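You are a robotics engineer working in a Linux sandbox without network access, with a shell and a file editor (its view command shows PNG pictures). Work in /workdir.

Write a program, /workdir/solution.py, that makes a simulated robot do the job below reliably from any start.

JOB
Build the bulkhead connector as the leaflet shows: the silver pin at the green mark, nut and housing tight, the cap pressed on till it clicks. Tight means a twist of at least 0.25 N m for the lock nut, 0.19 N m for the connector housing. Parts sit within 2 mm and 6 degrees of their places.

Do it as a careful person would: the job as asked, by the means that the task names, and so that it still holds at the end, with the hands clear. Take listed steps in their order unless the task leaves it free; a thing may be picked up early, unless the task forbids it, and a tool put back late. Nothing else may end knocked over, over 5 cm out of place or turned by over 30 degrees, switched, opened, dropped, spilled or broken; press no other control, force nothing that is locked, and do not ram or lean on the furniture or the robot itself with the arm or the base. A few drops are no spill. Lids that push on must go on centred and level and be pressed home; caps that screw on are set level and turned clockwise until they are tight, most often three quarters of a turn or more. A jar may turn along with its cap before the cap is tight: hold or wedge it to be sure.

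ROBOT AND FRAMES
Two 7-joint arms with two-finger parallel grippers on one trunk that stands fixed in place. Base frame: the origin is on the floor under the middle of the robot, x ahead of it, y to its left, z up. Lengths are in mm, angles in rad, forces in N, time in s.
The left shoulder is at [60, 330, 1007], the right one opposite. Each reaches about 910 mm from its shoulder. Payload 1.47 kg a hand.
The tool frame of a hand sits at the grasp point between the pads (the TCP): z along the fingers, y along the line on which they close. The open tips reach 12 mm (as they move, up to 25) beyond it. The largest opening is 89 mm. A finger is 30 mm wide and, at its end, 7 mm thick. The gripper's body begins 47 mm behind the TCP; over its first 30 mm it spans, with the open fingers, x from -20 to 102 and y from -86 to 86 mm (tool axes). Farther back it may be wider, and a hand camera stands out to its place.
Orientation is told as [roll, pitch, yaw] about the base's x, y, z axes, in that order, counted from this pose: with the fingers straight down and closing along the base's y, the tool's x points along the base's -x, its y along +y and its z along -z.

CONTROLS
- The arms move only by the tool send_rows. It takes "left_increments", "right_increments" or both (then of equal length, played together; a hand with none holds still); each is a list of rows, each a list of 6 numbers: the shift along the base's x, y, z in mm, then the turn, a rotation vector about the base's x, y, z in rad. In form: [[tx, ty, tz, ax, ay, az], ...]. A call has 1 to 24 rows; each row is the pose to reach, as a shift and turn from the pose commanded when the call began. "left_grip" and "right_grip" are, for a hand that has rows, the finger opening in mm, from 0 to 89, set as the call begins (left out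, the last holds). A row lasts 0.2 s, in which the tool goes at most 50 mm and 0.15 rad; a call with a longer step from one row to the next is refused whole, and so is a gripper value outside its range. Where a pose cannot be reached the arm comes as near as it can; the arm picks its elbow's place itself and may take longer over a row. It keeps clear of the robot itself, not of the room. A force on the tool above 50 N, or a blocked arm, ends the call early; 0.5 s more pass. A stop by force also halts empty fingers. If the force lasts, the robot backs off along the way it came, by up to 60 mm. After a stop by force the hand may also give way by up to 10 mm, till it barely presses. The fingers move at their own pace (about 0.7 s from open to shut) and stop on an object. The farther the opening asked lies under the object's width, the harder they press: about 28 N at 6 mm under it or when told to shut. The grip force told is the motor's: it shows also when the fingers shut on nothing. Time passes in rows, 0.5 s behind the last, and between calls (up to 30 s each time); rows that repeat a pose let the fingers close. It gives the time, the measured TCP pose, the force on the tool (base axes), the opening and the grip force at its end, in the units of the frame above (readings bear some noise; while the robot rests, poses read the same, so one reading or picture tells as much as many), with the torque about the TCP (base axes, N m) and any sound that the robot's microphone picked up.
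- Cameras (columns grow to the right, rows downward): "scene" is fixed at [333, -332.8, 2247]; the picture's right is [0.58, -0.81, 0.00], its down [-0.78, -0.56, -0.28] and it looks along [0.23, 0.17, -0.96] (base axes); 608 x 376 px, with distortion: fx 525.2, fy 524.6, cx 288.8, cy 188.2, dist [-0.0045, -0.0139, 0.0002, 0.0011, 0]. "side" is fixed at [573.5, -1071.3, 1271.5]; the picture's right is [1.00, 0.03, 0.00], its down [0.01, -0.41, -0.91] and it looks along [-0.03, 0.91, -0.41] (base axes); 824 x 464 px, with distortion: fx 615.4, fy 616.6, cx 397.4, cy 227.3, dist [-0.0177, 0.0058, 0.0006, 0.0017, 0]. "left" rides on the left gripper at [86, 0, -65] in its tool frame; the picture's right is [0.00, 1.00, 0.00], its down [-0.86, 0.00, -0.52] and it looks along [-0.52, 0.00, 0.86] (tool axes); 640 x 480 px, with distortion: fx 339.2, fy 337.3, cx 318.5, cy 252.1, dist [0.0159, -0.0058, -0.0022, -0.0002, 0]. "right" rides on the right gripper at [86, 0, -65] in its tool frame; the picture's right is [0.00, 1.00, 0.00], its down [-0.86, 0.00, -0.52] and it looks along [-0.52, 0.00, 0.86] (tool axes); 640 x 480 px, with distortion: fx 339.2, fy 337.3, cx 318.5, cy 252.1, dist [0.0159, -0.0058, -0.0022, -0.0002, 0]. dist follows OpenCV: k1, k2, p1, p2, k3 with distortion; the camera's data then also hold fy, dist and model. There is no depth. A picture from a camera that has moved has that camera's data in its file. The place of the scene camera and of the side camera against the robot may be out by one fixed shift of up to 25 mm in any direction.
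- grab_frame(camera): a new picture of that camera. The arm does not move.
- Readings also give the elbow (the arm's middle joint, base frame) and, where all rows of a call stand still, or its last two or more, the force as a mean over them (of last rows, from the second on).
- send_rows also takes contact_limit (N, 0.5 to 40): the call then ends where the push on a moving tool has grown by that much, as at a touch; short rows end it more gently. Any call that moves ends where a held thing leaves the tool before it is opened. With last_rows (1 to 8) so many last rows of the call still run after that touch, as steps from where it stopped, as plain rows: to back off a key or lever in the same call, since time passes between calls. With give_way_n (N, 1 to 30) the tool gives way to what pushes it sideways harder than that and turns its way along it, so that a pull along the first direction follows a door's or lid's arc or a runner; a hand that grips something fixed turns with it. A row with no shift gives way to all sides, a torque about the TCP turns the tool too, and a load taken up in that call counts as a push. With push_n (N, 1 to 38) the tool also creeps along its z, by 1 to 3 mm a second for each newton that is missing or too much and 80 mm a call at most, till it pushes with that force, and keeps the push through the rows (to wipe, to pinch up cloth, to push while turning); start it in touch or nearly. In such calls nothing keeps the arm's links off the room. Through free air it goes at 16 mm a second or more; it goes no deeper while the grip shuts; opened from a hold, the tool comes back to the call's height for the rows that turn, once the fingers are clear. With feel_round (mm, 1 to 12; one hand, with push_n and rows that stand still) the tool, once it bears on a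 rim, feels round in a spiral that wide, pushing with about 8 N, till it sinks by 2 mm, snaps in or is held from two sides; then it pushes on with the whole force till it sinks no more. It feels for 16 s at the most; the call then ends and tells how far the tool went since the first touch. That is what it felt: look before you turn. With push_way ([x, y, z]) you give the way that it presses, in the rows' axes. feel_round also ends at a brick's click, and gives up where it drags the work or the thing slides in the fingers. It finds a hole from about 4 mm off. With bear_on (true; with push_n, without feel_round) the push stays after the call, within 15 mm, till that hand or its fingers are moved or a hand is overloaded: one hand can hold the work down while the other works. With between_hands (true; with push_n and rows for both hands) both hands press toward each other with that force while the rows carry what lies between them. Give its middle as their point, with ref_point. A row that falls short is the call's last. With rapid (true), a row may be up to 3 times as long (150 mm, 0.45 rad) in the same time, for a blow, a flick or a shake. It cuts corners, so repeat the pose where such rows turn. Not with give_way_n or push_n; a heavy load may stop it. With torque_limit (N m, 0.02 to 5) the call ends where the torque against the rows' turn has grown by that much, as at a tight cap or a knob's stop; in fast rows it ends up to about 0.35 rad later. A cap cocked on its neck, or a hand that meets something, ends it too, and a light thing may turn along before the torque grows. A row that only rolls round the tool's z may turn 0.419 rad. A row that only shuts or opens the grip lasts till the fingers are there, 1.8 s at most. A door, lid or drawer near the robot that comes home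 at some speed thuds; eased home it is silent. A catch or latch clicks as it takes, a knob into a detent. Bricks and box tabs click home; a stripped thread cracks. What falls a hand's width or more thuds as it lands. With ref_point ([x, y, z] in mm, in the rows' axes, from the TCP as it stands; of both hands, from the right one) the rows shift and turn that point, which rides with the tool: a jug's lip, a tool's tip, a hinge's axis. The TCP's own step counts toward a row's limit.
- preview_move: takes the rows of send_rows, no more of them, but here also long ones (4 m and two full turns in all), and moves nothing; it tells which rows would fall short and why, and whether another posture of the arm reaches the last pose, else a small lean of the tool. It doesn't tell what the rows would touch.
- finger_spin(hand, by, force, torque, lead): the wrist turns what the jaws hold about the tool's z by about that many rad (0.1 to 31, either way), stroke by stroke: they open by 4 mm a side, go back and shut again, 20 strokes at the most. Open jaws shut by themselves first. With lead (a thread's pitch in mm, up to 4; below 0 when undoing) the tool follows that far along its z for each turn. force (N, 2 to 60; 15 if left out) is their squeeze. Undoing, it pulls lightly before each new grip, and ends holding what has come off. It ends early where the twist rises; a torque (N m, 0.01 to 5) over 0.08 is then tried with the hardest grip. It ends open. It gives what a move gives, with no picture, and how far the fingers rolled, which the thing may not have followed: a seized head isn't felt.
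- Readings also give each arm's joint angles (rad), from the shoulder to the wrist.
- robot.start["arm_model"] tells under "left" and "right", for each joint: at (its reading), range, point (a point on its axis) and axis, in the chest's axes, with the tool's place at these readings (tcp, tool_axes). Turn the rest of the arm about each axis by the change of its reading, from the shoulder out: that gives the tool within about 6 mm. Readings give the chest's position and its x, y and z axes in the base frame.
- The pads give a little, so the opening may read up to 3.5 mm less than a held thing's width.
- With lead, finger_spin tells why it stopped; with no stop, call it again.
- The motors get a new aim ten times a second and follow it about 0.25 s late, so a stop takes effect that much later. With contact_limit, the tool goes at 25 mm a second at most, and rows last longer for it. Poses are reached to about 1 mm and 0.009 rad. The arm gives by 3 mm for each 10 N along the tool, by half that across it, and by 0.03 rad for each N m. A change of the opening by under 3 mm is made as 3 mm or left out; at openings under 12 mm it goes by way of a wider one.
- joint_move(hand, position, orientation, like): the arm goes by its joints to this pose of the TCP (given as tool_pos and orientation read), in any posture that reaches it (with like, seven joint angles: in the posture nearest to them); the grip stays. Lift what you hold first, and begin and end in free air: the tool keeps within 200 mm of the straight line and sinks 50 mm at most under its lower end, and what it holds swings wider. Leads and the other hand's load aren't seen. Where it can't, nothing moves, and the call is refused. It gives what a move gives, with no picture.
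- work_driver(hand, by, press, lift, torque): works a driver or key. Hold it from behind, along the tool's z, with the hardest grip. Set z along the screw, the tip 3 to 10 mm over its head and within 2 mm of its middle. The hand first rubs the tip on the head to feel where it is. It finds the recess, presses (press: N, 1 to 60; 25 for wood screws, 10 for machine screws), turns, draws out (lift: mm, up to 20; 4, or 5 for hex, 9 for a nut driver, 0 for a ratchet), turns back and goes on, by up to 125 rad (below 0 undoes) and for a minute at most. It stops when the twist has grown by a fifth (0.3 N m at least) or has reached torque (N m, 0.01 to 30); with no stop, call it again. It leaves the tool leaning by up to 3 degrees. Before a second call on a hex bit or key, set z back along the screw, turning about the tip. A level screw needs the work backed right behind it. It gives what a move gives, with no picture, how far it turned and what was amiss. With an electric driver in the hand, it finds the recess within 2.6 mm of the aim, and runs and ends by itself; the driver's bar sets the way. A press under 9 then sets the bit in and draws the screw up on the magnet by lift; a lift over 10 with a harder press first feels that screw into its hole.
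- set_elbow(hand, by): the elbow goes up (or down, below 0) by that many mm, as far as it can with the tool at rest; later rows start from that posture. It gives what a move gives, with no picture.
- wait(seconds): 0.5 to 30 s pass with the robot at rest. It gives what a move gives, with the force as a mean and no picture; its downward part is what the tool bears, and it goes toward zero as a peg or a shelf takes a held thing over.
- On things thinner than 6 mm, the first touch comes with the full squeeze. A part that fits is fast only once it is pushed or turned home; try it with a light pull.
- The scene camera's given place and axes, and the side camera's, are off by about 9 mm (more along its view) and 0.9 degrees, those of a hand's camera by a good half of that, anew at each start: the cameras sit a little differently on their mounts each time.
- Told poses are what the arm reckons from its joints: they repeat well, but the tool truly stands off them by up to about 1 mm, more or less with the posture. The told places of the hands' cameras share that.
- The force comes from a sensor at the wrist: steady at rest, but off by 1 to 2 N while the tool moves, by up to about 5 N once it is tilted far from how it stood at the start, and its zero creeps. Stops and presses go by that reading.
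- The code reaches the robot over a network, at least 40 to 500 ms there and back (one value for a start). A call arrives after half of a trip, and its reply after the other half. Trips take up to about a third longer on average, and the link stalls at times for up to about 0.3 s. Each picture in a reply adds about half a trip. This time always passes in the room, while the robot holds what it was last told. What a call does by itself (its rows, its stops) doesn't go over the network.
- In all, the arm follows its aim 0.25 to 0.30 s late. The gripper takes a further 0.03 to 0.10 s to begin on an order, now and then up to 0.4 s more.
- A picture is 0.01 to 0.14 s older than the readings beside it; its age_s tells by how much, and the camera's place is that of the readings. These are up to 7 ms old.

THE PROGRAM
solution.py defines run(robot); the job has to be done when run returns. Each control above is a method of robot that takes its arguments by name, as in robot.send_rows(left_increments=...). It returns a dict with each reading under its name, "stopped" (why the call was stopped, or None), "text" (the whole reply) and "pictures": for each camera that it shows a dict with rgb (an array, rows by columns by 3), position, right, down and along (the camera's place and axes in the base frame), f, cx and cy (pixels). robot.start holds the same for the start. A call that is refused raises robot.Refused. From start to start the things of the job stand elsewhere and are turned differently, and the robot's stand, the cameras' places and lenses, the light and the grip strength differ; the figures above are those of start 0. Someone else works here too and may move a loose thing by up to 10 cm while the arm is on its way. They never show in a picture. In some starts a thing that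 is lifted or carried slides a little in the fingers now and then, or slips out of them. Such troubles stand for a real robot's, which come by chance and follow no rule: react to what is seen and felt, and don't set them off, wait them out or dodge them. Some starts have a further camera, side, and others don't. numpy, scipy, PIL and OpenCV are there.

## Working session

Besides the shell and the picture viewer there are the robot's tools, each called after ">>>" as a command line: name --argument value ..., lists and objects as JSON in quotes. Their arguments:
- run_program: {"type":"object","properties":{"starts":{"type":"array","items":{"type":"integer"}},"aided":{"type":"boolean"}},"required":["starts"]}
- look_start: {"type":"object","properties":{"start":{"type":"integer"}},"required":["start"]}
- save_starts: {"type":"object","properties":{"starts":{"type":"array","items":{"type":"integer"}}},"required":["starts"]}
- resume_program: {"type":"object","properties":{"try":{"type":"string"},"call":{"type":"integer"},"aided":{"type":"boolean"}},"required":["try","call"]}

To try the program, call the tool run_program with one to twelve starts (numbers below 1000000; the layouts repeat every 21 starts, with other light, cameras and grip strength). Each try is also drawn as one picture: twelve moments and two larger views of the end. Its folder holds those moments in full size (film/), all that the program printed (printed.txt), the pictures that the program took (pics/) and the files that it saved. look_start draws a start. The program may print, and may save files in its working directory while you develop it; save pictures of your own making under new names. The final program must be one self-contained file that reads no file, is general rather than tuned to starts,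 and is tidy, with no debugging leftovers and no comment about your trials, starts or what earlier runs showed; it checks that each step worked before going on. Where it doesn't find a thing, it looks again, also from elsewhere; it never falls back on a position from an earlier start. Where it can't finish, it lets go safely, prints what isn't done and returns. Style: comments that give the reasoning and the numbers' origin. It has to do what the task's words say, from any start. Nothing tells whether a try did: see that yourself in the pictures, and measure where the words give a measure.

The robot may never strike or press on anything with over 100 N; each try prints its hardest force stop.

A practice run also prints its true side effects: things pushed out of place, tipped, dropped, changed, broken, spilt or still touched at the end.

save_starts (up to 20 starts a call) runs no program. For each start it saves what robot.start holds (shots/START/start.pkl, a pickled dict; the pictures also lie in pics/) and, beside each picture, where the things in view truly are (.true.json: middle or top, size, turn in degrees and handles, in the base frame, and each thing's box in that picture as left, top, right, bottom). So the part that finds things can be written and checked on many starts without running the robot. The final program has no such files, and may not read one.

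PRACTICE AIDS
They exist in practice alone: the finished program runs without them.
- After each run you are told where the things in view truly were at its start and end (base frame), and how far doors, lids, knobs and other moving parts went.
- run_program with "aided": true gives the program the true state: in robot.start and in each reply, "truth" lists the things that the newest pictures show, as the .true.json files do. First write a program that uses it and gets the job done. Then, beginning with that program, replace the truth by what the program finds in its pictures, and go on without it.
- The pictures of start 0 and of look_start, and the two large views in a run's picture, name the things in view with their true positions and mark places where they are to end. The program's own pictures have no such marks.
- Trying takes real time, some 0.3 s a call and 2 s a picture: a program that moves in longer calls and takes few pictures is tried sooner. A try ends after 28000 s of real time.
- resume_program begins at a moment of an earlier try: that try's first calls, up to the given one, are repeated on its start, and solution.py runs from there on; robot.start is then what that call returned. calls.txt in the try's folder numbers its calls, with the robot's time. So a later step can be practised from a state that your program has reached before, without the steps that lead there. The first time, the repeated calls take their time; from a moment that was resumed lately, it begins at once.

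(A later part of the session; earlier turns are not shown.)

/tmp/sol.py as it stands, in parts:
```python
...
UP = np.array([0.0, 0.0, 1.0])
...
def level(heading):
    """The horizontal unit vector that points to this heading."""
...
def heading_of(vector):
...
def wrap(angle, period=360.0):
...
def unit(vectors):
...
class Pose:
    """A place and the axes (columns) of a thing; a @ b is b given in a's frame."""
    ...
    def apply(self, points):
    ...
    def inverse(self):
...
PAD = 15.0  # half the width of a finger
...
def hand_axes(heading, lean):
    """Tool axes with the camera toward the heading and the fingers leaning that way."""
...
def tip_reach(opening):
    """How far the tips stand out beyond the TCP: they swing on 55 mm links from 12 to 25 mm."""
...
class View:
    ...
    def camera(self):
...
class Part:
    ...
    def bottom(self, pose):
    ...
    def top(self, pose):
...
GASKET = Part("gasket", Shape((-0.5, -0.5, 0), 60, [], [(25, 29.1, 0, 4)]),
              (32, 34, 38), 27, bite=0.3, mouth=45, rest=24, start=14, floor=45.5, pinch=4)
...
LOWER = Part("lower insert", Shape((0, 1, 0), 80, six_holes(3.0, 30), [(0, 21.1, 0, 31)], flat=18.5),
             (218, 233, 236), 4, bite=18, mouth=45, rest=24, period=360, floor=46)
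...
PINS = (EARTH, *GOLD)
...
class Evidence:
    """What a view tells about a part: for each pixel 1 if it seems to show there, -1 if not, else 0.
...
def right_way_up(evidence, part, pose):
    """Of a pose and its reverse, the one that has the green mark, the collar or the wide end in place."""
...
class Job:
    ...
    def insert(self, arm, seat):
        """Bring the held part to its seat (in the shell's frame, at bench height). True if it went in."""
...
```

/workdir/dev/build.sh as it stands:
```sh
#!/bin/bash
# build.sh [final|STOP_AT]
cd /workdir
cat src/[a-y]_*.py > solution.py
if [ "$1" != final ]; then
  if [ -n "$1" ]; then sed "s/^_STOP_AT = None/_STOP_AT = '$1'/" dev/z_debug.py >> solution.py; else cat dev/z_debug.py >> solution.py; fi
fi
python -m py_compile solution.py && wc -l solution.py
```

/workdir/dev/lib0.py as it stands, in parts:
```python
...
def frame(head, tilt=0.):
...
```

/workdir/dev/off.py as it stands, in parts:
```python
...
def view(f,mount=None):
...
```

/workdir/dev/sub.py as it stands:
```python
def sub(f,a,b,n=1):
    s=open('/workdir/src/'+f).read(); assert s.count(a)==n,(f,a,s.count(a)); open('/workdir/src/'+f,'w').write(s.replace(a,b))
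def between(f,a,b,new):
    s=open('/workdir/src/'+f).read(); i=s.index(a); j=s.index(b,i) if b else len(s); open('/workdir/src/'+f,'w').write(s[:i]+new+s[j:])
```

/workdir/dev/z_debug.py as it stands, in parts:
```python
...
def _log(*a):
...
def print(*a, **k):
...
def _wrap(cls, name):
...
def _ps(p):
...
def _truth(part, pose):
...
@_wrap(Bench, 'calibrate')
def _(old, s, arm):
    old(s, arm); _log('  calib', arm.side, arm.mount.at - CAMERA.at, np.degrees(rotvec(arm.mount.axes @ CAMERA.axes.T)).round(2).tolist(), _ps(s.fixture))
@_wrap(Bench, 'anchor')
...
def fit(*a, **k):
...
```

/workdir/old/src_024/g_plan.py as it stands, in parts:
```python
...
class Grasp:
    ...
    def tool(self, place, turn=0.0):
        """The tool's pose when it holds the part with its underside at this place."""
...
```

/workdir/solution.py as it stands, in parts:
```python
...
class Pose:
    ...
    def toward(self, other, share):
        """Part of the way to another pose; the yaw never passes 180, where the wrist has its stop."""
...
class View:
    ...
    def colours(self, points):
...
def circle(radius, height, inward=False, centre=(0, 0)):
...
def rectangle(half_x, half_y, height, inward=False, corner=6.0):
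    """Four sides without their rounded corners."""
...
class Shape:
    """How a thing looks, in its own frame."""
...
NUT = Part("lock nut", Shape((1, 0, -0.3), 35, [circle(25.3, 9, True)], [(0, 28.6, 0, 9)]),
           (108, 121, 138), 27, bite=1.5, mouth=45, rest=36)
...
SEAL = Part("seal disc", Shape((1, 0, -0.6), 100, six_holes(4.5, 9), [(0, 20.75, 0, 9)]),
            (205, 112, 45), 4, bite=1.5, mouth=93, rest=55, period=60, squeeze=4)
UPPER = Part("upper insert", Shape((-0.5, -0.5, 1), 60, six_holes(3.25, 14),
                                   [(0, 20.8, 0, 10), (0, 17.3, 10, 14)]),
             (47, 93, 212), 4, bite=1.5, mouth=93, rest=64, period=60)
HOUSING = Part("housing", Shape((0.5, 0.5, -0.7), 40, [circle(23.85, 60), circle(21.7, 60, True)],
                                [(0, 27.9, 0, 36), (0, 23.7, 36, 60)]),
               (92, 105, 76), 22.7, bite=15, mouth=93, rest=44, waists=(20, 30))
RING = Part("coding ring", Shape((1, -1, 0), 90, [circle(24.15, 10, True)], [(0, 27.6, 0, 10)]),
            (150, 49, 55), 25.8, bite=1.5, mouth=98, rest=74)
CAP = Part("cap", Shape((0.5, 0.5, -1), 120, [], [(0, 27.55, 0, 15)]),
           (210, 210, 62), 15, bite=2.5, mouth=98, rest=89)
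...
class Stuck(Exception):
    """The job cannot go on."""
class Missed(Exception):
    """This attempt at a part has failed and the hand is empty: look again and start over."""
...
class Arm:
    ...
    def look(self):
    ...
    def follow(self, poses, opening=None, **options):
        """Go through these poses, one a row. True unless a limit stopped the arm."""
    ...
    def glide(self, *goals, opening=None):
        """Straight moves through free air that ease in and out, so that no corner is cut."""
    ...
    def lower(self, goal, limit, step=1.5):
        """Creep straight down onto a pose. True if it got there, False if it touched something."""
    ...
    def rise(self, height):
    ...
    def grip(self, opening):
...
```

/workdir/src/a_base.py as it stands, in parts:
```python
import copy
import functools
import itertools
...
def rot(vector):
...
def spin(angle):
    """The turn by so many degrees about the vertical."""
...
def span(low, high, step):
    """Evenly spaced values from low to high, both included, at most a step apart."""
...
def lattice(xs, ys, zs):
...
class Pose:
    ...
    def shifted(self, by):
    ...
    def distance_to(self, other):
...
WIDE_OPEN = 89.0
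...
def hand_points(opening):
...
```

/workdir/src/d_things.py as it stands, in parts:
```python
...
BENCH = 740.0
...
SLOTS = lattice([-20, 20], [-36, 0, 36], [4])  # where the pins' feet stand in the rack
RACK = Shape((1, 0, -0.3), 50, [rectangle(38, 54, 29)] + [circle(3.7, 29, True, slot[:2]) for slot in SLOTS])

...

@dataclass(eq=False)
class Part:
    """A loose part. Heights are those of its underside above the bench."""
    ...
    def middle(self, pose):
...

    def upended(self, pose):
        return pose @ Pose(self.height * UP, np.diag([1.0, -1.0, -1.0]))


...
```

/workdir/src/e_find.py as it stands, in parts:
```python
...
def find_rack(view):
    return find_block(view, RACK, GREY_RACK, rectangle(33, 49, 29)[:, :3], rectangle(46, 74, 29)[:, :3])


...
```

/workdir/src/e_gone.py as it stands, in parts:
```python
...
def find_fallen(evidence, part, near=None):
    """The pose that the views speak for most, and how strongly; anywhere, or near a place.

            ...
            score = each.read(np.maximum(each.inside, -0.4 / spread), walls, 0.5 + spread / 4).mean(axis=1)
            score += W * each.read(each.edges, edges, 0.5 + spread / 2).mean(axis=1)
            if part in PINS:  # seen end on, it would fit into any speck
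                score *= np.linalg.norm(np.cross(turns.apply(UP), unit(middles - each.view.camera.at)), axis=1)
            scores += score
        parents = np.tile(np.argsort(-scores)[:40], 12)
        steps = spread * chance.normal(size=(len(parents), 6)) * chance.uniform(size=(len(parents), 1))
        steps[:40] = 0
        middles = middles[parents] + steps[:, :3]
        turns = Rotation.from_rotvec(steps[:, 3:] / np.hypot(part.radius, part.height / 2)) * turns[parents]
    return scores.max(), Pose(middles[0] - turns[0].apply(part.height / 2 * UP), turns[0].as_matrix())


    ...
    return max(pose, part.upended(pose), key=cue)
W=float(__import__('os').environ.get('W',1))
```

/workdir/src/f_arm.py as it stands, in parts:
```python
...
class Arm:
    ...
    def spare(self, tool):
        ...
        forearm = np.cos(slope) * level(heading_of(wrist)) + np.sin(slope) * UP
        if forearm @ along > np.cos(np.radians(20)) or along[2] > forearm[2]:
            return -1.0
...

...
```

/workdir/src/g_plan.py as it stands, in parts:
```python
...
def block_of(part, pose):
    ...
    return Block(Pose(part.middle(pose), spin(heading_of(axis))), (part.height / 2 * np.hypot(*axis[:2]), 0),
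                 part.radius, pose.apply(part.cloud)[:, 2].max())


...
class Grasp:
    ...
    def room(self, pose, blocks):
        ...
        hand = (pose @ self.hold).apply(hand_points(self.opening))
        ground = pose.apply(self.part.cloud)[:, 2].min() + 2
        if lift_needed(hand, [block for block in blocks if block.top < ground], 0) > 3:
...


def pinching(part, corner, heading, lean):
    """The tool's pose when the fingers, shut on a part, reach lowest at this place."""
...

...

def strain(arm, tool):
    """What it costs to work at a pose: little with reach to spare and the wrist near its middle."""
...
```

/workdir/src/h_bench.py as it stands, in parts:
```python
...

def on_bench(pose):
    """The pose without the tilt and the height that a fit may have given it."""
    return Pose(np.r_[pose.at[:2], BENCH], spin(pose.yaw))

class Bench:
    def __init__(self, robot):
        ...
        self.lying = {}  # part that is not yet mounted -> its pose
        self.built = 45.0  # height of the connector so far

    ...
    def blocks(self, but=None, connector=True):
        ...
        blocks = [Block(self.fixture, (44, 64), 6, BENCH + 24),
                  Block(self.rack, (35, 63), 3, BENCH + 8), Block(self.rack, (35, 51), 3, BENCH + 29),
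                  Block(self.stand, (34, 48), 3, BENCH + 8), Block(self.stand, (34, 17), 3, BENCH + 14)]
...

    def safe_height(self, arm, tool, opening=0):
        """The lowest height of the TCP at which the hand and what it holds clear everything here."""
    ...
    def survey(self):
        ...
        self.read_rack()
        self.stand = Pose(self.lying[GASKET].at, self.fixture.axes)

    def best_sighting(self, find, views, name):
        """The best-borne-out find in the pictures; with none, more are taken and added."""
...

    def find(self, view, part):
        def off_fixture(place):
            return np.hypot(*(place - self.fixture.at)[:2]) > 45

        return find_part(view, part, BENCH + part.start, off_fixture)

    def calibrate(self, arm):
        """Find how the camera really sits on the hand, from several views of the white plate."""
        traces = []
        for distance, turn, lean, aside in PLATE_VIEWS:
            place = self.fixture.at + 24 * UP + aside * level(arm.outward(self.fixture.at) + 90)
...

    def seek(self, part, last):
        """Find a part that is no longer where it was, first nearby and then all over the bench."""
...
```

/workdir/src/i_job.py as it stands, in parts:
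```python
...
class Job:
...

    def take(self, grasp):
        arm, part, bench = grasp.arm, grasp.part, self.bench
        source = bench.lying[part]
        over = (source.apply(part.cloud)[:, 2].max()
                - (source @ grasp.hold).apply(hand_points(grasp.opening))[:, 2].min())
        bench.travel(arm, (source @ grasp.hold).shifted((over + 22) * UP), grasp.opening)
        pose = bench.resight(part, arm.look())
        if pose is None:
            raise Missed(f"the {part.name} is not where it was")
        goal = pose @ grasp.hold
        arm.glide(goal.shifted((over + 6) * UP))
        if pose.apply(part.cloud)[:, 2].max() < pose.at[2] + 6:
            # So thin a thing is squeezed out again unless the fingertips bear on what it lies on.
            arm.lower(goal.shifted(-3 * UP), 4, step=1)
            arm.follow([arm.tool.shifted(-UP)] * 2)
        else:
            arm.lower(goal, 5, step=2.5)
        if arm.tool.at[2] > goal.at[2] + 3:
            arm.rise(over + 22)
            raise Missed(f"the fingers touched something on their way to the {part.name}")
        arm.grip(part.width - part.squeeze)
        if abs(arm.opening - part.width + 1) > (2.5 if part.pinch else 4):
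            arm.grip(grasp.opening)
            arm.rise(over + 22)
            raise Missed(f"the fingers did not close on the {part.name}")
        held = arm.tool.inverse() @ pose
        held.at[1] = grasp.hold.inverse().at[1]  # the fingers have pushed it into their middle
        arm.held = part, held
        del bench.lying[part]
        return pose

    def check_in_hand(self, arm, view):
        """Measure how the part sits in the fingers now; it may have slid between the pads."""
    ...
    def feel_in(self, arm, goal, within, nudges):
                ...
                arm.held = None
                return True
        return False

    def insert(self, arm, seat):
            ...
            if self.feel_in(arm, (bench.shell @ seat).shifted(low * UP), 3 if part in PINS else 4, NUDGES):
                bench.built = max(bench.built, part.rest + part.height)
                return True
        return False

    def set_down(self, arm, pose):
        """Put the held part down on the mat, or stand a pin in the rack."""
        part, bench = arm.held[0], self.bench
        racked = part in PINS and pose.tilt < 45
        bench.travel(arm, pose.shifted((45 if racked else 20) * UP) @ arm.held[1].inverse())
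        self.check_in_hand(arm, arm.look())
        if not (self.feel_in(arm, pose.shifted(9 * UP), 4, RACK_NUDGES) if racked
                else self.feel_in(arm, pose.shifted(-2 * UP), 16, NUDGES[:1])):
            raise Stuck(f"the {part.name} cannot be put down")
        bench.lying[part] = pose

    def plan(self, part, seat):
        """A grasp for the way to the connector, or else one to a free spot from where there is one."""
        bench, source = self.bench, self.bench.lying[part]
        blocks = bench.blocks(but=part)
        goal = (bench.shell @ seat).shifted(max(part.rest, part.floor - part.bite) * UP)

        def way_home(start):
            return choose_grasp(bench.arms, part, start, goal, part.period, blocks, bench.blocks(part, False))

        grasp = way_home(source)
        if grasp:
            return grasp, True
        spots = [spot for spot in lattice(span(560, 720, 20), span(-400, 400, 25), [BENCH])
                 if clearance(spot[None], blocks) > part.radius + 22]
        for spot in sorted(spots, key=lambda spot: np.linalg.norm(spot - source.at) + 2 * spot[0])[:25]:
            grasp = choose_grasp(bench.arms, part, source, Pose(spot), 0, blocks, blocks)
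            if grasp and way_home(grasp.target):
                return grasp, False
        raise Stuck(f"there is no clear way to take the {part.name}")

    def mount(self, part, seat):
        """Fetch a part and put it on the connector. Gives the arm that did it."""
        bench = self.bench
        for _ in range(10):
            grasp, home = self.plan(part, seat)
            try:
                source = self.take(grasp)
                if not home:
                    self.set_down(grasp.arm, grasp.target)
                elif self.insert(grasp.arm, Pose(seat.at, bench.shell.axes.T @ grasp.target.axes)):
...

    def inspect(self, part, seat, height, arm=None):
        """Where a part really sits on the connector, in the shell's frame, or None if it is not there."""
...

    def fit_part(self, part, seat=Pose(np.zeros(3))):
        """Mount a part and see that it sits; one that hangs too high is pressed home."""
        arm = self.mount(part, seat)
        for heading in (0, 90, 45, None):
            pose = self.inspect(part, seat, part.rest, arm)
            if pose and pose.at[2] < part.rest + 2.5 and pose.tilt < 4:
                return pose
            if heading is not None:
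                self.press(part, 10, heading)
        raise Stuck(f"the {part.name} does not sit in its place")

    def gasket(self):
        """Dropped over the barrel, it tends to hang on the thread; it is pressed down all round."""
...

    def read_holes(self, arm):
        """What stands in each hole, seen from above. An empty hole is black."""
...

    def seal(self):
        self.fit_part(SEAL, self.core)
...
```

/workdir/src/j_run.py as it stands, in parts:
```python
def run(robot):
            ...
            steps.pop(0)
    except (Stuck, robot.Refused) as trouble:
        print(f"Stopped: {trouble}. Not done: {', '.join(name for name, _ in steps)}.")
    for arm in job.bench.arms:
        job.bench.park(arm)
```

```bash
cd /workdir && python - <<'E'
import sys; sys.path.insert(0,'dev')
from sub import *
sub('e_gone.py','''            score += W * each.read(each.edges, edges, 0.5 + spread / 2).mean(axis=1)
            if part in PINS:  # seen end on, it would fit into any speck
                score *= np.linalg.norm(np.cross(turns.apply(UP), unit(middles - each.view.camera.at)), axis=1)
            scores += score
''','''            if part in PINS:  # seen end on, it would fit into any speck
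                score *= np.linalg.norm(np.cross(turns.apply(UP), unit(middles - each.view.camera.at)), axis=1)
            else:
                score += each.read(each.edges, edges, 0.5 + spread / 2).mean(axis=1)
            scores += score
''')
sub('e_gone.py','''    return scores.max(), Pose(middles[0] - turns[0].apply(part.height / 2 * UP), turns[0].as_matrix())
''','''    pose = Pose(middles[0] - turns[0].apply(part.height / 2 * UP), turns[0].as_matrix())
    return sum(each.read(each.inside, pose.apply(part.skin)).mean() for each in evidence), pose
''')
sub('e_gone.py',"W=float(__import__('os').environ.get('W',1))\n","")
sub('e_gone.py','''"""The pose that the views speak for most, and how strongly; anywhere, or near a place.''','''"""In how many views a part shows at its likeliest pose, and that pose; anywhere, or near a place.''')

# arm
sub('f_arm.py',"        if forearm @ along > np.cos(np.radians(20)) or along[2] > forearm[2]:",
 "        if forearm @ along > np.cos(np.radians(20)) or along[2] > forearm[2] and tool.axes[2, 0] > 0:")
# plan
sub('g_plan.py',"part.radius, pose.apply(part.cloud)[:, 2].max())","part.radius, part.top(pose))")
sub('g_plan.py',"ground = pose.apply(self.part.cloud)[:, 2].min() + 2","ground = self.part.bottom(pose) + 2")
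between('g_plan.py','def pinching','def strain','''def pinching(part, place, cover, heading, lean):
    """The tool's pose when the fingers, shut on a part, reach down to this place.

    Leaning fingers reach lowest with one corner. That goes just behind the place, so that
    the pads cover about two thirds as much of what lies above it as upright ones would."""
    axes = hand_axes(heading, lean)
    behind = np.clip(0.35 * cover / np.tan(np.radians(lean)), -13, 13)
    corner = place - behind * level(heading)
    return Pose(corner - axes @ [-np.copysign(PAD, lean), 0, tip_reach(part.width)], axes)


def holds(arm, part, source):
    """Ways to hold a part as it lies: how awkward each is, and the tool in the part's frame."""
    axis = source.axes[:, 2]
    if source.tilt > 50:  # on its side: across its axis, with the fingers down to below its middle
        across = unit(np.cross(UP, axis))
        side = source.inverse() @ Pose(source.at, np.column_stack([axis, across, np.cross(axis, across)]))
        depth, waists = min(part.width / 2, 9), (68, 36, 20) if part in PINS else (0.45 * part.height,)
        for along, heading, lean in itertools.product(waists, (0, 180), (-30, -19, 6, 19, 31, 45)):
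            yield ((lean - 10) / 25) ** 2, side @ pinching(part, [along, 0, -depth], 1.5 * depth, heading, lean)
        return
    if source.tilt > 12:  # propped up on something: the fingers close along its level diameter
        headings = heading_of(source.axes.T @ -UP) + np.array([0, 180])
    else:
        headings = arm.outward(source.at) - source.yaw + np.arange(-120, 121, 10)
    for lean, heading in itertools.product((6, 12, 19, 25, 31, 38, 45), headings):
        if part is LOWER and abs(wrap(heading, 180)) < 33 and not source.tilt:
            continue  # a pad that lands on or beside the key flat would turn it in the fingers
        if part is GASKET and lean < 19:
            continue  # only the corner of a finger fits into its curve
        # The gasket would fold if squeezed across, so it is pinched by its wall.
        for wall in (0,) if part is not GASKET else (arm.sign,) if source.tilt < 1 else (1, -1):
            place = part.bite * UP + wall * part.face * level(heading + 90)
            yield ((lean - 19) / 11) ** 2, pinching(part, place, part.height - part.bite, heading, lean)


''')
E
python dev/ex17.py
```

```text
start0 0 gold p tilt 88 | 0.74 [ 0.9 -0.8  0.1] tilt  92 h  121 | 2.61 [-0.1 -0.7  1.8] tilt  87 h  -58 | 1.2 1.1s
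start0 1 lower  tilt 90 | 1.07 [ 1.4 -0.7  1.1] tilt  90 h -119 | 4.02 [ 0.3 -0.8  0.1] tilt  90 h -120 | 1.3 1.8s
start0 2 silver tilt 116 | 0.49 [ 1.1 -0.3 -0.6] tilt  72 h  -66 | 1.18 [  3.6 -11.2   3.6] tilt  61 h  -68 | 1.0 1.3s
start0 5 gasket tilt 25 | 2.29 [ 0.6 -1.1 -2.2] tilt  22 h  106 | 3.94 [ 0.1 -0.9 -1.5] tilt  24 h  107 | 1.6 1.8s
start0 6 gold p tilt 88 | 1.84 [ 0.7 -0.1  0.9] tilt  89 h   -4 | 3.40 [-1.1  0.   1.1] tilt  89 h   -4 | 0.7 1.0s
start1 5 gasket tilt 5 | 1.69 [-0.3 -1.  -0.3] tilt   7 h -125 | 3.31 [-0.2 -1.1 -0.4] tilt   9 h -136 | 1.0 1.8s
start1 8 gold p tilt 116 | 1.48 [-0.1 -0.5  0.8] tilt  64 h  172 | 2.53 [-0.1 -0.5  0.4] tilt 116 h   -9 | 0.9 1.2s
start12 1 lower  tilt 90 | 2.66 [1.7 0.3 1.1] tilt  90 h  -96 | 5.54 [ 1.2 -0.   0.9] tilt  90 h   84 | 1.0 1.6s
start12 3 housin tilt 32 | 1.43 [-10.7  -0.1  -8.6] tilt  90 h  -23 | 2.75 [-2.   0.1 -0.5] tilt  39 h   -2 | 1.3 1.8s
start12 6 gold p tilt 98 | 1.89 [ 0.9 -0.7 -2.8] tilt  84 h  -64 | 2.53 [-0.4  0.2 -3.3] tilt  96 h  115 | 1.1 1.2s
start4 0 gold p tilt 56 | 1.06 [0.8 1.5 1.7] tilt  58 h   55 | 0.84 [0.4 1.2 1.3] tilt  55 h   56 | 0.8 1.1s
start4 1 lower  tilt 90 | 2.76 [ 0.3 -0.5  0.9] tilt  87 h  -34 | 5.73 [ 0.5 -0.4 -0.4] tilt  91 h  146 | 1.1 1.9s
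start4 2 silver tilt 0 | -0.10 [ 353.4 -151.8  -37.8] tilt 116 h -148 | -0.05 [ 352.1 -151.1  -37.9] tilt  60 h   37 | 0.8 1.4s
start4 5 gasket tilt 37 | 2.11 [ 0.5 -1.6 -0.7] tilt  38 h   92 | 3.45 [ 0.4 -1.2 -0.5] tilt  39 h   91 | 1.1 1.9s
start4 8 gold p tilt 74 | 1.55 [0.2 2.3 1.2] tilt  75 h   90 | 1.88 [-0.4  6.6  0.9] tilt  73 h   91 | 0.9 1.3s
start8 1 lower  tilt 90 | 0.85 [-4.4 -2.2  5.4] tilt 116 h   30 | 3.77 [-0.6  0.7  0.9] tilt  89 h -157 | 1.3 1.7s
start8 2 silver tilt 88 | 1.59 [2.1 0.1 0.8] tilt  93 h  148 | 3.01 [0.9 0.3 1.5] tilt  88 h  -34 | 0.8 1.1s
start8 6 gold p tilt 98 | 1.59 [-0.1 -1.   0.7] tilt  82 h -131 | 2.97 [0.8 0.6 0.2] tilt  98 h   49 | 0.9 1.2s
```

```bash
cd /workdir && python - <<'E'
import sys; sys.path.insert(0,'dev')
from sub import *
s=open('src/e_find.py').read()
s+='''

def pin_in(view, mouth):
    """The name of the pin that stands in the hole at this place, or None: an empty hole is black."""
    disc = mouth + circle(1.5, 0)[:, :3]
    if painted(view, disc, GOLD[0].paint) > 0.35:
        return GOLD[0].name
    return EARTH.name if np.median(view.colours(disc)) > 65 else None
'''
open('src/e_find.py','w').write(s)

sub('h_bench.py','''        self.built = 45.0''','''        self.fallen = set()  # those of them that do not stand as they should
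        self.first_views, self.first_parts = [], None  # the bench as it was found
        self.built = 45.0''')
sub('h_bench.py','''        self.stand = Pose(self.lying[GASKET].at, self.fixture.axes)
''','''        self.stand = Pose(self.lying[GASKET].at, self.fixture.axes)
        self.first_views, self.first_parts = views[:4], self.skins()
''')
sub('h_bench.py','''    def safe_height(''','''    def skins(self):
        """Points all over the connector and the loose parts."""
        connector = Block(self.fixture, (0, 0), 29, BENCH + self.built)
        return np.vstack([connector.points()] + [pose.apply(part.skin) for part, pose in self.lying.items()])

    def free_spots(self, part, near):
        """Places on the mat with room for a part, the handiest first."""
        blocks = self.blocks(but=part)
        spots = [spot for spot in lattice(span(580, 740, 20), span(-400, 400, 25), [BENCH])
                 if clearance(spot[None], blocks) > max(part.radius, part.height / 2) + 22]
        return sorted(spots, key=lambda spot: np.linalg.norm(spot - near) + spot[0])[:25]

    def free_slots(self):
        return [slot for slot in self.rack.apply(SLOTS)
                if all(np.linalg.norm(slot - pose.at) > 6 for pose in self.lying.values())]

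    def safe_height(''')
between('h_bench.py','    def find(self, view, part):','    def calibrate','''    def find(self, view, part):
        def off_fixture(place):
            return np.hypot(*(place - self.fixture.at)[:2]) > 45

        support, pose = find_part(view, part, BENCH + part.start, off_fixture)
        if part is GASKET and self.stand and not (pose and pose.distance_to(self.stand) < 20):
            return find_part(view, part, BENCH, off_fixture)  # it has left its stand
        return support, pose

''')
between('h_bench.py','    def seek(self',None,'''    def seek(self, part, last, trust=True):
        """Find a part that has been moved, put down or dropped. True if it is found.

        Mostly it stands upright near where it was last; without trust that is not assumed."""
        self.lying.pop(part, None)
        self.fallen.discard(part)
        near = [np.clip(last[:2], (600, -520), (820, 480))]
        pose = self.seek_upright(part, near) if trust else None
        pose = pose or self.seek_fallen(part) or self.seek_upright(part, LOOKOUTS)
        if pose:
            self.lying[part] = pose
        return bool(pose)

    def seek_upright(self, part, lookouts):
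        if part not in PINS:
            return next(filter(None, (self.find(view, part)[1] for view in self.overviews(lookouts))), None)
        view = self.look_at(self.rack.at + RACK_TOP * UP, 200)
        self.rack = on_bench(fit([view], RACK, self.rack, (2, 2, 0.3, 0.01, 0.01, 1))[0])
        return next((Pose(slot) for slot in self.free_slots() if pin_in(view, np.r_[slot[:2], BENCH + RACK_TOP])), None)

    def seek_fallen(self, part):
        """Compare the bench with the first pictures of it, then go round what is new."""
        doubtful, evidence = np.vstack([self.first_parts, self.skins()]), []
        for before in self.first_views:
            self.travel(before.arm, before.tool, WIDE_OPEN)
            evidence.append(Evidence(before.arm.look(), part, doubtful, before))
        shown, pose = find_fallen(evidence, part)
        if shown < 0.25:
            return None
        doubtful = np.vstack([block.points() for block in self.blocks()])
        self.lying[part] = pose  # so that the hand keeps clear of it
        views = [self.look_at(part.middle(pose), 190, turn=turn, lean=lean) for turn, lean in ROUND_VIEWS]
        del self.lying[part]
        evidence += [Evidence(view, part, doubtful) for view in views if view]
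        shown, pose = find_fallen(evidence, part, near=part.middle(pose))
        if shown < 0.5:
            return None
        self.fallen.add(part)
        return right_way_up(evidence, part, pose)
''')
sub('h_bench.py','''

def on_bench''','''# Views of a fallen part from all sides: turn and lean.
ROUND_VIEWS = [(100, 0), (0, 0), (-100, 0), (0, 40)]


def on_bench''')
sub('d_things.py','''RACK = Shape((1, 0, -0.3), 50, [rectangle(38, 54, 29)] + [circle(3.7, 29, True, slot[:2]) for slot in SLOTS])''',
'''RACK_TOP = 29.0
RACK = Shape((1, 0, -0.3), 50,
             [rectangle(38, 54, RACK_TOP)] + [circle(3.7, RACK_TOP, True, slot[:2]) for slot in SLOTS])''')
sub('e_find.py',"rectangle(33, 49, 29)[:, :3], rectangle(46, 74, 29)[:, :3]","rectangle(33, 49, RACK_TOP)[:, :3], rectangle(46, 74, RACK_TOP)[:, :3]")
sub('h_bench.py',"Block(self.rack, (35, 51), 3, BENCH + 29)","Block(self.rack, (35, 51), 3, BENCH + RACK_TOP)")
sub('d_things.py','''    def upended(''','''    def resting(self, spot, axes):
        """The pose with these axes in which it just touches the mat, its middle over a spot."""
        pose = Pose(spot - self.height / 2 * axes[:, 2], axes)
        return pose.shifted((BENCH - self.bottom(pose)) * UP)

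    def upended(''')

between('i_job.py','    def take(self','    def check_in_hand','''    def take(self, grasp):
        arm, part, bench = grasp.arm, grasp.part, self.bench
        pose = bench.lying[part]
        over = part.top(pose) - (pose @ grasp.hold).apply(hand_points(grasp.opening))[:, 2].min()
        bench.travel(arm, (pose @ grasp.hold).shifted((over + 22) * UP), grasp.opening)
        if part not in bench.fallen:
            pose = bench.resight(part, arm.look())
        if pose is None:
            raise Missed(f"the {part.name} is not where it was")
        goal = pose @ grasp.hold
        arm.glide(goal.shifted((over + 6) * UP))
        if part is GASKET or part in PINS and pose.tilt > ON_ITS_SIDE:
            # So thin a thing is squeezed out again unless the fingertips bear on what it lies on.
            arm.lower(goal.shifted(-3 * UP), 4, step=1)
            arm.follow([arm.tool.shifted(-UP)] * 2)
        else:
            arm.lower(goal, 5, step=2.5)
        if arm.tool.at[2] > goal.at[2] + (5 if part in bench.fallen else 3):
            raise Missed(f"the fingers touched something on their way to the {part.name}")
        arm.grip(part.width - part.squeeze)
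        if abs(arm.opening - part.width + 1) > (3.5 if part.pinch else 4) or arm.opening < 2:
            arm.grip(grasp.opening)
            raise Missed(f"the fingers did not close on the {part.name}")
        held = arm.tool.inverse() @ pose
        held.at[1] = grasp.hold.inverse().at[1]  # the fingers have pushed it into their middle
        arm.held = part, held
        del bench.lying[part]
        return pose

''')
sub('i_job.py','''                bench.built = max(bench.built, part.rest + part.height)
                return True
''','''                return True
''')
between('i_job.py','    def set_down(self','    def inspect','''    def set_down(self, arm, pose):
        """Put the held part down on the mat, or stand a pin in the rack."""
        part, bench = arm.held[0], self.bench
        racked = part in PINS and pose.at[2] > BENCH + 2 and pose.tilt < 1
        bench.travel(arm, pose.shifted((45 if racked else 20) * UP) @ arm.held[1].inverse())
        if not racked:
            self.feel_in(arm, pose.shifted(-6 * UP), np.inf, NUDGES[:1])
        elif not self.feel_in(arm, pose.shifted(9 * UP), 6, RACK_NUDGES):
            self.let_go(arm)

    def let_go(self, arm):
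        """Put the held part on a free spot of the mat, just as it hangs."""
        part, pose = arm.held[0], arm.tool @ arm.held[1]
        self.set_down(arm, part.resting(self.bench.free_spots(part, pose.at)[0], pose.axes))

    def stopovers(self, part):
        """Poses in which to put a part down, the most useful first, and the steps they may be turned by."""
        bench, source = self.bench, self.bench.lying[part]
        spots = bench.free_spots(part, source.at)

        def tilted(tilt):
            return rot(np.radians(tilt - source.tilt) * unit(np.cross(UP, source.axes[:, 2]))) @ source.axes

        if part not in PINS:  # let go at up to 32 degrees, even the housing rocks onto its base
            for tilt, spot in itertools.product((0, 20, 32) if source.tilt > ON_ITS_SIDE else (0,), spots):
                yield part.resting(spot, tilted(tilt)), 1
        elif source.tilt < ON_ITS_SIDE or abs(source.tilt - 90) < 7:  # a propped pin is not seen well enough
            for slot in bench.free_slots():
                yield Pose(slot, tilted(0)), 1
        for spot, turn in itertools.product(spots, (90, -90, 0)) if source.tilt > ON_ITS_SIDE else ():
            yield part.resting(spot, spin(turn) @ tilted(90)), 360

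    def plan(self, part, seat):
        """A grasp and True for the way to the connector, or else one that leaves the part better placed."""
        bench, source = self.bench, self.bench.lying[part]
        blocks = bench.blocks(but=part)
        goal = (bench.shell @ seat).shifted(max(part.rest, part.floor - part.bite) * UP)

        def way_home(start):
            return choose_grasp(bench.arms, part, start, goal, part.period, blocks, bench.blocks(part, False))

        grasp = part not in bench.fallen and way_home(source)
        if grasp:
            return grasp, True
        for pose, period in self.stopovers(part):
            grasp = choose_grasp(bench.arms, part, source, pose, period, blocks, blocks)
            if grasp and (part in bench.fallen or way_home(grasp.target)):
                return grasp, False
        raise Stuck(f"there is no clear way to take the {part.name}")

    def mount(self, part, seat):
        """Fetch a part and put it on the connector. Gives the arm that did it."""
        bench, misses = self.bench, 0
        for _ in range(12):
            grasp, home = self.plan(part, seat)
            arm, trust, done = grasp.arm, True, False
            try:
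                source = self.take(grasp)
                done = home and self.insert(arm, Pose(seat.at, bench.shell.axes.T @ grasp.target.axes))
                if not done:
                    self.set_down(arm, source if home else grasp.target)
            except Missed as trouble:
                print(f"{trouble}; looking again")
                misses += 1
                trust = misses < 2
            last = arm.tool.at
            at_connector = np.hypot(*(last - bench.shell.at)[:2]) < 60
            if at_connector:
                bench.built = max(bench.built, part.rest + part.height)
            if done:
                return arm
            arm.rise(70)
            if not bench.seek(part, last, trust):
                if at_connector:  # it may have dropped into its place; the step's own check will tell
                    return arm
                raise Stuck(f"the {part.name} is lost")
        raise Stuck(f"the {part.name} could not be fitted")

''')
between('i_job.py','    def read_holes','    def seal(self','''    def read_holes(self, arm, pins):
        """What stands in each hole, seen from above; if not so many pins, it looks again otherwise."""
        bench = self.bench
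        for turn, lean in ((0, 28), (50, 28), (-50, 22)):
            view = bench.look_at(bench.shell.at + EARTH.mouth * UP, 150, arm, turn, lean)
            bench.anchor(view, arm)
            found = [pin_in(view, (bench.shell @ self.hole(number)).apply(EARTH.mouth * UP)) for number in range(6)]
            if found[0] == EARTH.name and found.count(None) == 6 - pins:
                break
        return found

    def pins(self):
        bench, found = self.bench, [None] * 6
        for count, pin in enumerate(PINS, 1):
            for _ in range(3):
                # The holes nearest the robot come first, where they hide least from the camera.
                number = next(number for number in (0, 5, 4, 3, 1, 2) if not found[number])
                now = self.read_holes(self.mount(pin, self.hole(number)), count)
                if now[0] == EARTH.name and now.count(None) == 6 - count:
                    found = now
                    break
                if pin is EARTH and pin.name in now:  # in the wrong hole: it is drawn out again
                    bench.lying[pin] = (bench.shell @ self.hole(now.index(pin.name))).shifted(pin.rest * UP)
                    bench.built = pin.mouth
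                elif not bench.seek(pin, bench.shell.at):
                    break
            if found.count(None) != 6 - count:
                raise Stuck(f"a {pin.name} is not in its hole")

''')
between('i_job.py','    def fit_part','    def gasket','''    def fit_part(self, part, seat=Pose(np.zeros(3))):
        """Mount a part and see that it sits; one that seems to hang too high is pressed home."""
        arm, felt_home = self.mount(part, seat), False
        for heading in (0, 90, 45, None):
            pose = self.inspect(part, seat, part.rest, arm)
            if pose and (felt_home or pose.at[2] < part.rest + 2.5 and pose.tilt < 7):
                return pose
            felt_home = heading is not None and self.press(part, 10, heading) < 1.5
        raise Stuck(f"the {part.name} does not sit in its place")

''')
sub('g_plan.py',"    if source.tilt > 50:  # on its side: across its axis","    if source.tilt > ON_ITS_SIDE:  # across its axis")
sub('g_plan.py',"@dataclass\nclass Block","ON_ITS_SIDE = 50.0  # from this tilt on, a part is taken as one that lies\n\n\n@dataclass\nclass Block")
sub('g_plan.py','''    if source.tilt > 12:''','''    if source.tilt > 12:''')
sub('g_plan.py',"and not source.tilt:","and source.tilt < 1:")
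between('j_run.py','    except (Stuck',None,'''    except (Stuck, robot.Refused) as trouble:
        print(f"Stopped: {trouble}. Not done: {', '.join(name for name, _ in steps)}.")
    for arm in job.bench.arms:
        with contextlib.suppress(Stuck, Missed, robot.Refused):
            if arm.held:
                job.let_go(arm)
        with contextlib.suppress(robot.Refused):
            job.bench.park(arm)
''')
sub('a_base.py','import copy\n','import contextlib\nimport copy\n')
s=open('dev/z_debug.py').read()
s=s.replace("""def _(old, s, arm):
    r = old(s, arm); _log('  holes', r); return r""","""def _(old, s, arm, n):
    r = old(s, arm, n); _log('  holes', r); return r
@_wrap(Bench, 'seek')
def _(old, s, part, last, trust=True):
    t0 = _time.process_time(); r = old(s, part, last, trust); p = s.lying.get(part)
    _log('  SEEK', part.name, 'trust', trust, r, 'fallen', part in s.fallen, _ps(p), 'axis h%.0f' % heading_of(p.axes[:, 2]) if p else '', _truth(part, p) if p else '', 'cpu %.0f' % (_time.process_time() - t0)); return r
_ff = find_fallen
def find_fallen(ev, part, near=None):
    r = _ff(ev, part, near); _log('  find_fallen %.2f' % r[0], len(ev), part.middle(r[1]), 'tilt %.0f' % r[1].tilt); return r
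@_wrap(Job, 'set_down')
def _(old, s, arm, pose):
    _log('  set_down', _ps(pose)); return old(s, arm, pose)""")
open('dev/z_debug.py','w').write(s)
E
dev/build.sh; python -m pyflakes solution.py 2>&1 | head
```

```text
1700 solution.py
python3.13: No module named pyflakes
```

```bash
cd /workdir && cat > dev/x_slip.py <<'E'

_DROP = {}
@_wrap(Bench, 'travel')
def _(old, s, arm, goal, opening=None):
    if not _DROP:
        rng = _DROP['rng'] = np.random.default_rng(int(abs(s.arms[0].robot.start['left_tool_pos'][0]) * 1e4) + _SEED)
        _DROP['todo'] = list(_WHICH(rng))
    rng = _DROP['rng']
    if arm.held and arm.held[0] in _DROP['todo'] and _sys._getframe(2).f_code.co_name == 'insert':
        part = arm.held[0]; _DROP['todo'].remove(part)
        height = max(s.safe_height(arm, arm.tool.toward(goal, sh)) for sh in span(0, 1, .05)); share = 0
        if rng.random() < (.15 if part in PINS else .45):
            h = (height - arm.tool.at[2]) * rng.uniform(.6, 1); arm.rise(h - 8)
            arm.follow([arm.tool.shifted(z * UP) for z in (4, 7, 8, 8)], arm.opening + 12)
        else:
            arm.rise(height - arm.tool.at[2]); g = Pose(np.r_[goal.at[:2], max(goal.at[2], height)], goal.axes); share = rng.uniform(.1, 1.05); a = arm.tool; n = int(a.distance_to(g) / 22 + abs(a.yaw - g.yaw) / 7) + 2
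            rows = [a.toward(g, x) for x in span(0, 1, 1 / n)[1:]]; cut = max(int(share * len(rows)), 1); rows += rows[-1:] * 4
            arm.follow(rows[:cut]); arm.follow(rows[cut:cut + 3] + rows[cut:cut + 3][-1:], arm.opening + 12)
        arm.held = None
        raise Missed(f'FORCED {part.name} {share:.1f}')
    return old(s, arm, goal, opening)
_SEED = 0
def _WHICH(rng):
    return [GASKET, LOWER, PINS[rng.integers(3)], PINS[3 + rng.integers(3)], HOUSING, [NUT, SEAL, UPPER, RING, CAP][rng.integers(5)]]
E
dev/build.sh; cat dev/x_slip.py >> solution.py
```

```text
1700 solution.py
```

>>> run_program --starts '[6,11,15]' --aided true

```text
start 6: the program ran to its end; ended at 1117 s after 477 calls; force stops 0; side effects: none; picture: runs/030_start6/film.png
truly, at the start (base frame, mm): flange gasket middle [715.0, 220.0, 756.0], turned -90.0 degrees; lower insert middle [605.0, 66.0, 755.0], turned -57.0 degrees; earth pin middle [735.0, -135.0, 787.0], turned -90.0 degrees; contact pin middle [735.0, -171.0, 785.0], turned -90.0 degrees; contact pin middle [695.0, -99.0, 785.0], turned -90.0 degrees; contact pin middle [695.0, -135.0, 785.0], turned -90.0 degrees; contact pin middle [695.0, -171.0, 785.0], turned -90.0 degrees; contact pin middle [735.0, -99.0, 785.0], turned -90.0 degrees; seal disc middle [857.0, 191.0, 744.0], turned -61.0 degrees; upper insert middle [598.0, 183.0, 747.0], turned -17.0 degrees; coding ring middle [644.0, -252.0, 745.0], turned 110.0 degrees; lock nut middle [783.0, 324.0, 745.0], turned 39.0 degrees; connector housing middle [870.0, 100.0, 770.0], turned 67.0 degrees; dust cap middle [738.0, -287.0, 747.0], turned -37.0 degrees
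truly, at the end (base frame, mm): flange gasket middle [715.0, 50.0, 766.0], turned -102.0 degrees; lower insert middle [716.0, 50.0, 779.0], turned -91.0 degrees; earth pin middle [715.0, 37.0, 790.0], turned -92.0 degrees; contact pin middle [725.0, 43.0, 788.0], turned -31.0 degrees; contact pin middle [704.0, 56.0, 788.0], turned -94.0 degrees; contact pin middle [715.0, 62.0, 788.0], turned -60.0 degrees; contact pin middle [579.0, 0.0, 744.0], turned -165.0 degrees; contact pin middle [704.0, 44.0, 788.0], turned -92.0 degrees; seal disc middle [857.0, 191.0, 744.0], turned -61.0 degrees; upper insert middle [598.0, 183.0, 747.0], turned -17.0 degrees; coding ring middle [644.0, -252.0, 745.0], turned 110.0 degrees; lock nut middle [715.0, 50.0, 772.0], turned 10.0 degrees; connector housing middle [870.0, 100.0, 770.0], turned 67.0 degrees; dust cap middle [738.0, -287.0, 747.0], turned -37.0 degrees
FORCED gasket 0.0; looking again
FORCED lower insert 0.0; looking again
FORCED gold pin 0.0; looking again
FORCED gold pin 0.1; looking again
the gold pin slipped out of the fingers; looking again
the gold pin slipped out of the fingers; looking again
Stopped: row 8 steps farther than a row can; nothing moved. Not done: pins, seal disc, upper insert, housing, coding ring, cap.

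start 11: the program ran to its end; ended at 564 s after 256 calls; force stops 0; side effects: bk gasket is still touched; picture: runs/030_start11/film.png
truly, at the start (base frame, mm): flange gasket middle [662.0, 172.0, 756.0], turned -93.0 degrees; lower insert middle [798.0, 46.0, 755.0], turned -55.0 degrees; earth pin middle [685.0, -185.0, 787.0], turned -90.0 degrees; contact pin middle [685.0, -221.0, 785.0], turned -90.0 degrees; contact pin middle [645.0, -149.0, 785.0], turned -90.0 degrees; contact pin middle [645.0, -185.0, 785.0], turned -90.0 degrees; contact pin middle [645.0, -221.0, 785.0], turned -90.0 degrees; contact pin middle [685.0, -149.0, 785.0], turned -90.0 degrees; seal disc middle [547.0, 270.0, 744.0], turned 108.0 degrees; upper insert middle [666.0, 289.0, 747.0], turned -172.0 degrees; coding ring middle [822.0, -159.0, 745.0], turned -105.0 degrees; lock nut middle [566.0, 157.0, 745.0], turned 64.0 degrees; connector housing middle [786.0, -56.0, 770.0], turned 146.0 degrees; dust cap middle [735.0, -319.0, 747.0], turned -122.0 degrees; connector shell middle [665.0, 0.0, 763.0], turned -90.0 degrees
truly, at the end (base frame, mm): flange gasket middle [638.0, 443.0, 955.0], turned 67.0 degrees; lower insert middle [798.0, 46.0, 755.0], turned -55.0 degrees; earth pin middle [685.0, -185.0, 787.0], turned -90.0 degrees; contact pin middle [685.0, -221.0, 785.0], turned -90.0 degrees; contact pin middle [645.0, -149.0, 785.0], turned -90.0 degrees; contact pin middle [645.0, -185.0, 785.0], turned -90.0 degrees; contact pin middle [645.0, -221.0, 785.0], turned -90.0 degrees; contact pin middle [685.0, -149.0, 785.0], turned -90.0 degrees; seal disc middle [547.0, 270.0, 744.0], turned 108.0 degrees; upper insert middle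 [666.0, 289.0, 747.0], turned -172.0 degrees; coding ring middle [822.0, -159.0, 745.0], turned -105.0 degrees; lock nut middle [566.0, 157.0, 745.0], turned 64.0 degrees; connector housing middle [786.0, -56.0, 770.0], turned 146.0 degrees; dust cap middle [735.0, -319.0, 747.0], turned -122.0 degrees
FORCED gasket 0.5; looking again
the gasket is not where it was; looking again
the gasket slipped out of the fingers; looking again
Stopped: the left arm does not get to [680.  24. 825.]. Not done: gasket, lock nut, lower insert, pins, seal disc, upper insert, housing, coding ring, cap.

start 15: the program ran to its end; ended at 980 s after 471 calls; force stops 0; side effects: none; picture: runs/030_start15/film.png
truly, at the start (base frame, mm): flange gasket middle [667.0, 221.0, 756.0], turned -96.0 degrees; lower insert middle [547.0, 290.0, 755.0], turned -18.0 degrees; earth pin middle [685.0, -135.0, 787.0], turned -90.0 degrees; contact pin middle [685.0, -171.0, 785.0], turned -90.0 degrees; contact pin middle [645.0, -99.0, 785.0], turned -90.0 degrees; contact pin middle [645.0, -135.0, 785.0], turned -90.0 degrees; contact pin middle [645.0, -171.0, 785.0], turned -90.0 degrees; contact pin middle [685.0, -99.0, 785.0], turned -90.0 degrees; seal disc middle [763.0, 41.0, 744.0], turned -123.0 degrees; upper insert middle [554.0, 79.0, 747.0], turned -143.0 degrees; coding ring middle [790.0, -223.0, 745.0], turned -21.0 degrees; lock nut middle [630.0, 419.0, 745.0], turned 115.0 degrees; connector housing middle [760.0, -51.0, 770.0], turned -64.0 degrees; dust cap middle [616.0, -282.0, 747.0], turned -117.0 degrees; connector shell middle [665.0, 50.0, 763.0], turned -90.0 degrees
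truly, at the end (base frame, mm): flange gasket middle [618.0, 328.0, 742.0], turned -65.0 degrees; lower insert middle [547.0, 290.0, 755.0], turned -18.0 degrees; earth pin middle [685.0, -135.0, 787.0], turned -90.0 degrees; contact pin middle [685.0, -171.0, 785.0], turned -90.0 degrees; contact pin middle [645.0, -99.0, 785.0], turned -90.0 degrees; contact pin middle [645.0, -135.0, 785.0], turned -90.0 degrees; contact pin middle [645.0, -171.0, 785.0], turned -90.0 degrees; contact pin middle [685.0, -99.0, 785.0], turned -90.0 degrees; seal disc middle [763.0, 41.0, 744.0], turned -123.0 degrees; upper insert middle [554.0, 79.0, 747.0], turned -143.0 degrees; coding ring middle [790.0, -223.0, 745.0], turned -21.0 degrees; lock nut middle [630.0, 419.0, 745.0], turned 115.0 degrees; connector housing middle [760.0, -51.0, 770.0], turned -64.0 degrees; dust cap middle [616.0, -282.0, 747.0], turned -117.0 degrees
FORCED gasket 0.6; looking again
the fingers did not close on the gasket; looking again
Stopped: the gasket could not be fitted. Not done: gasket, lock nut, lower insert, pins, seal disc, upper insert, housing, coding ring, cap.
```

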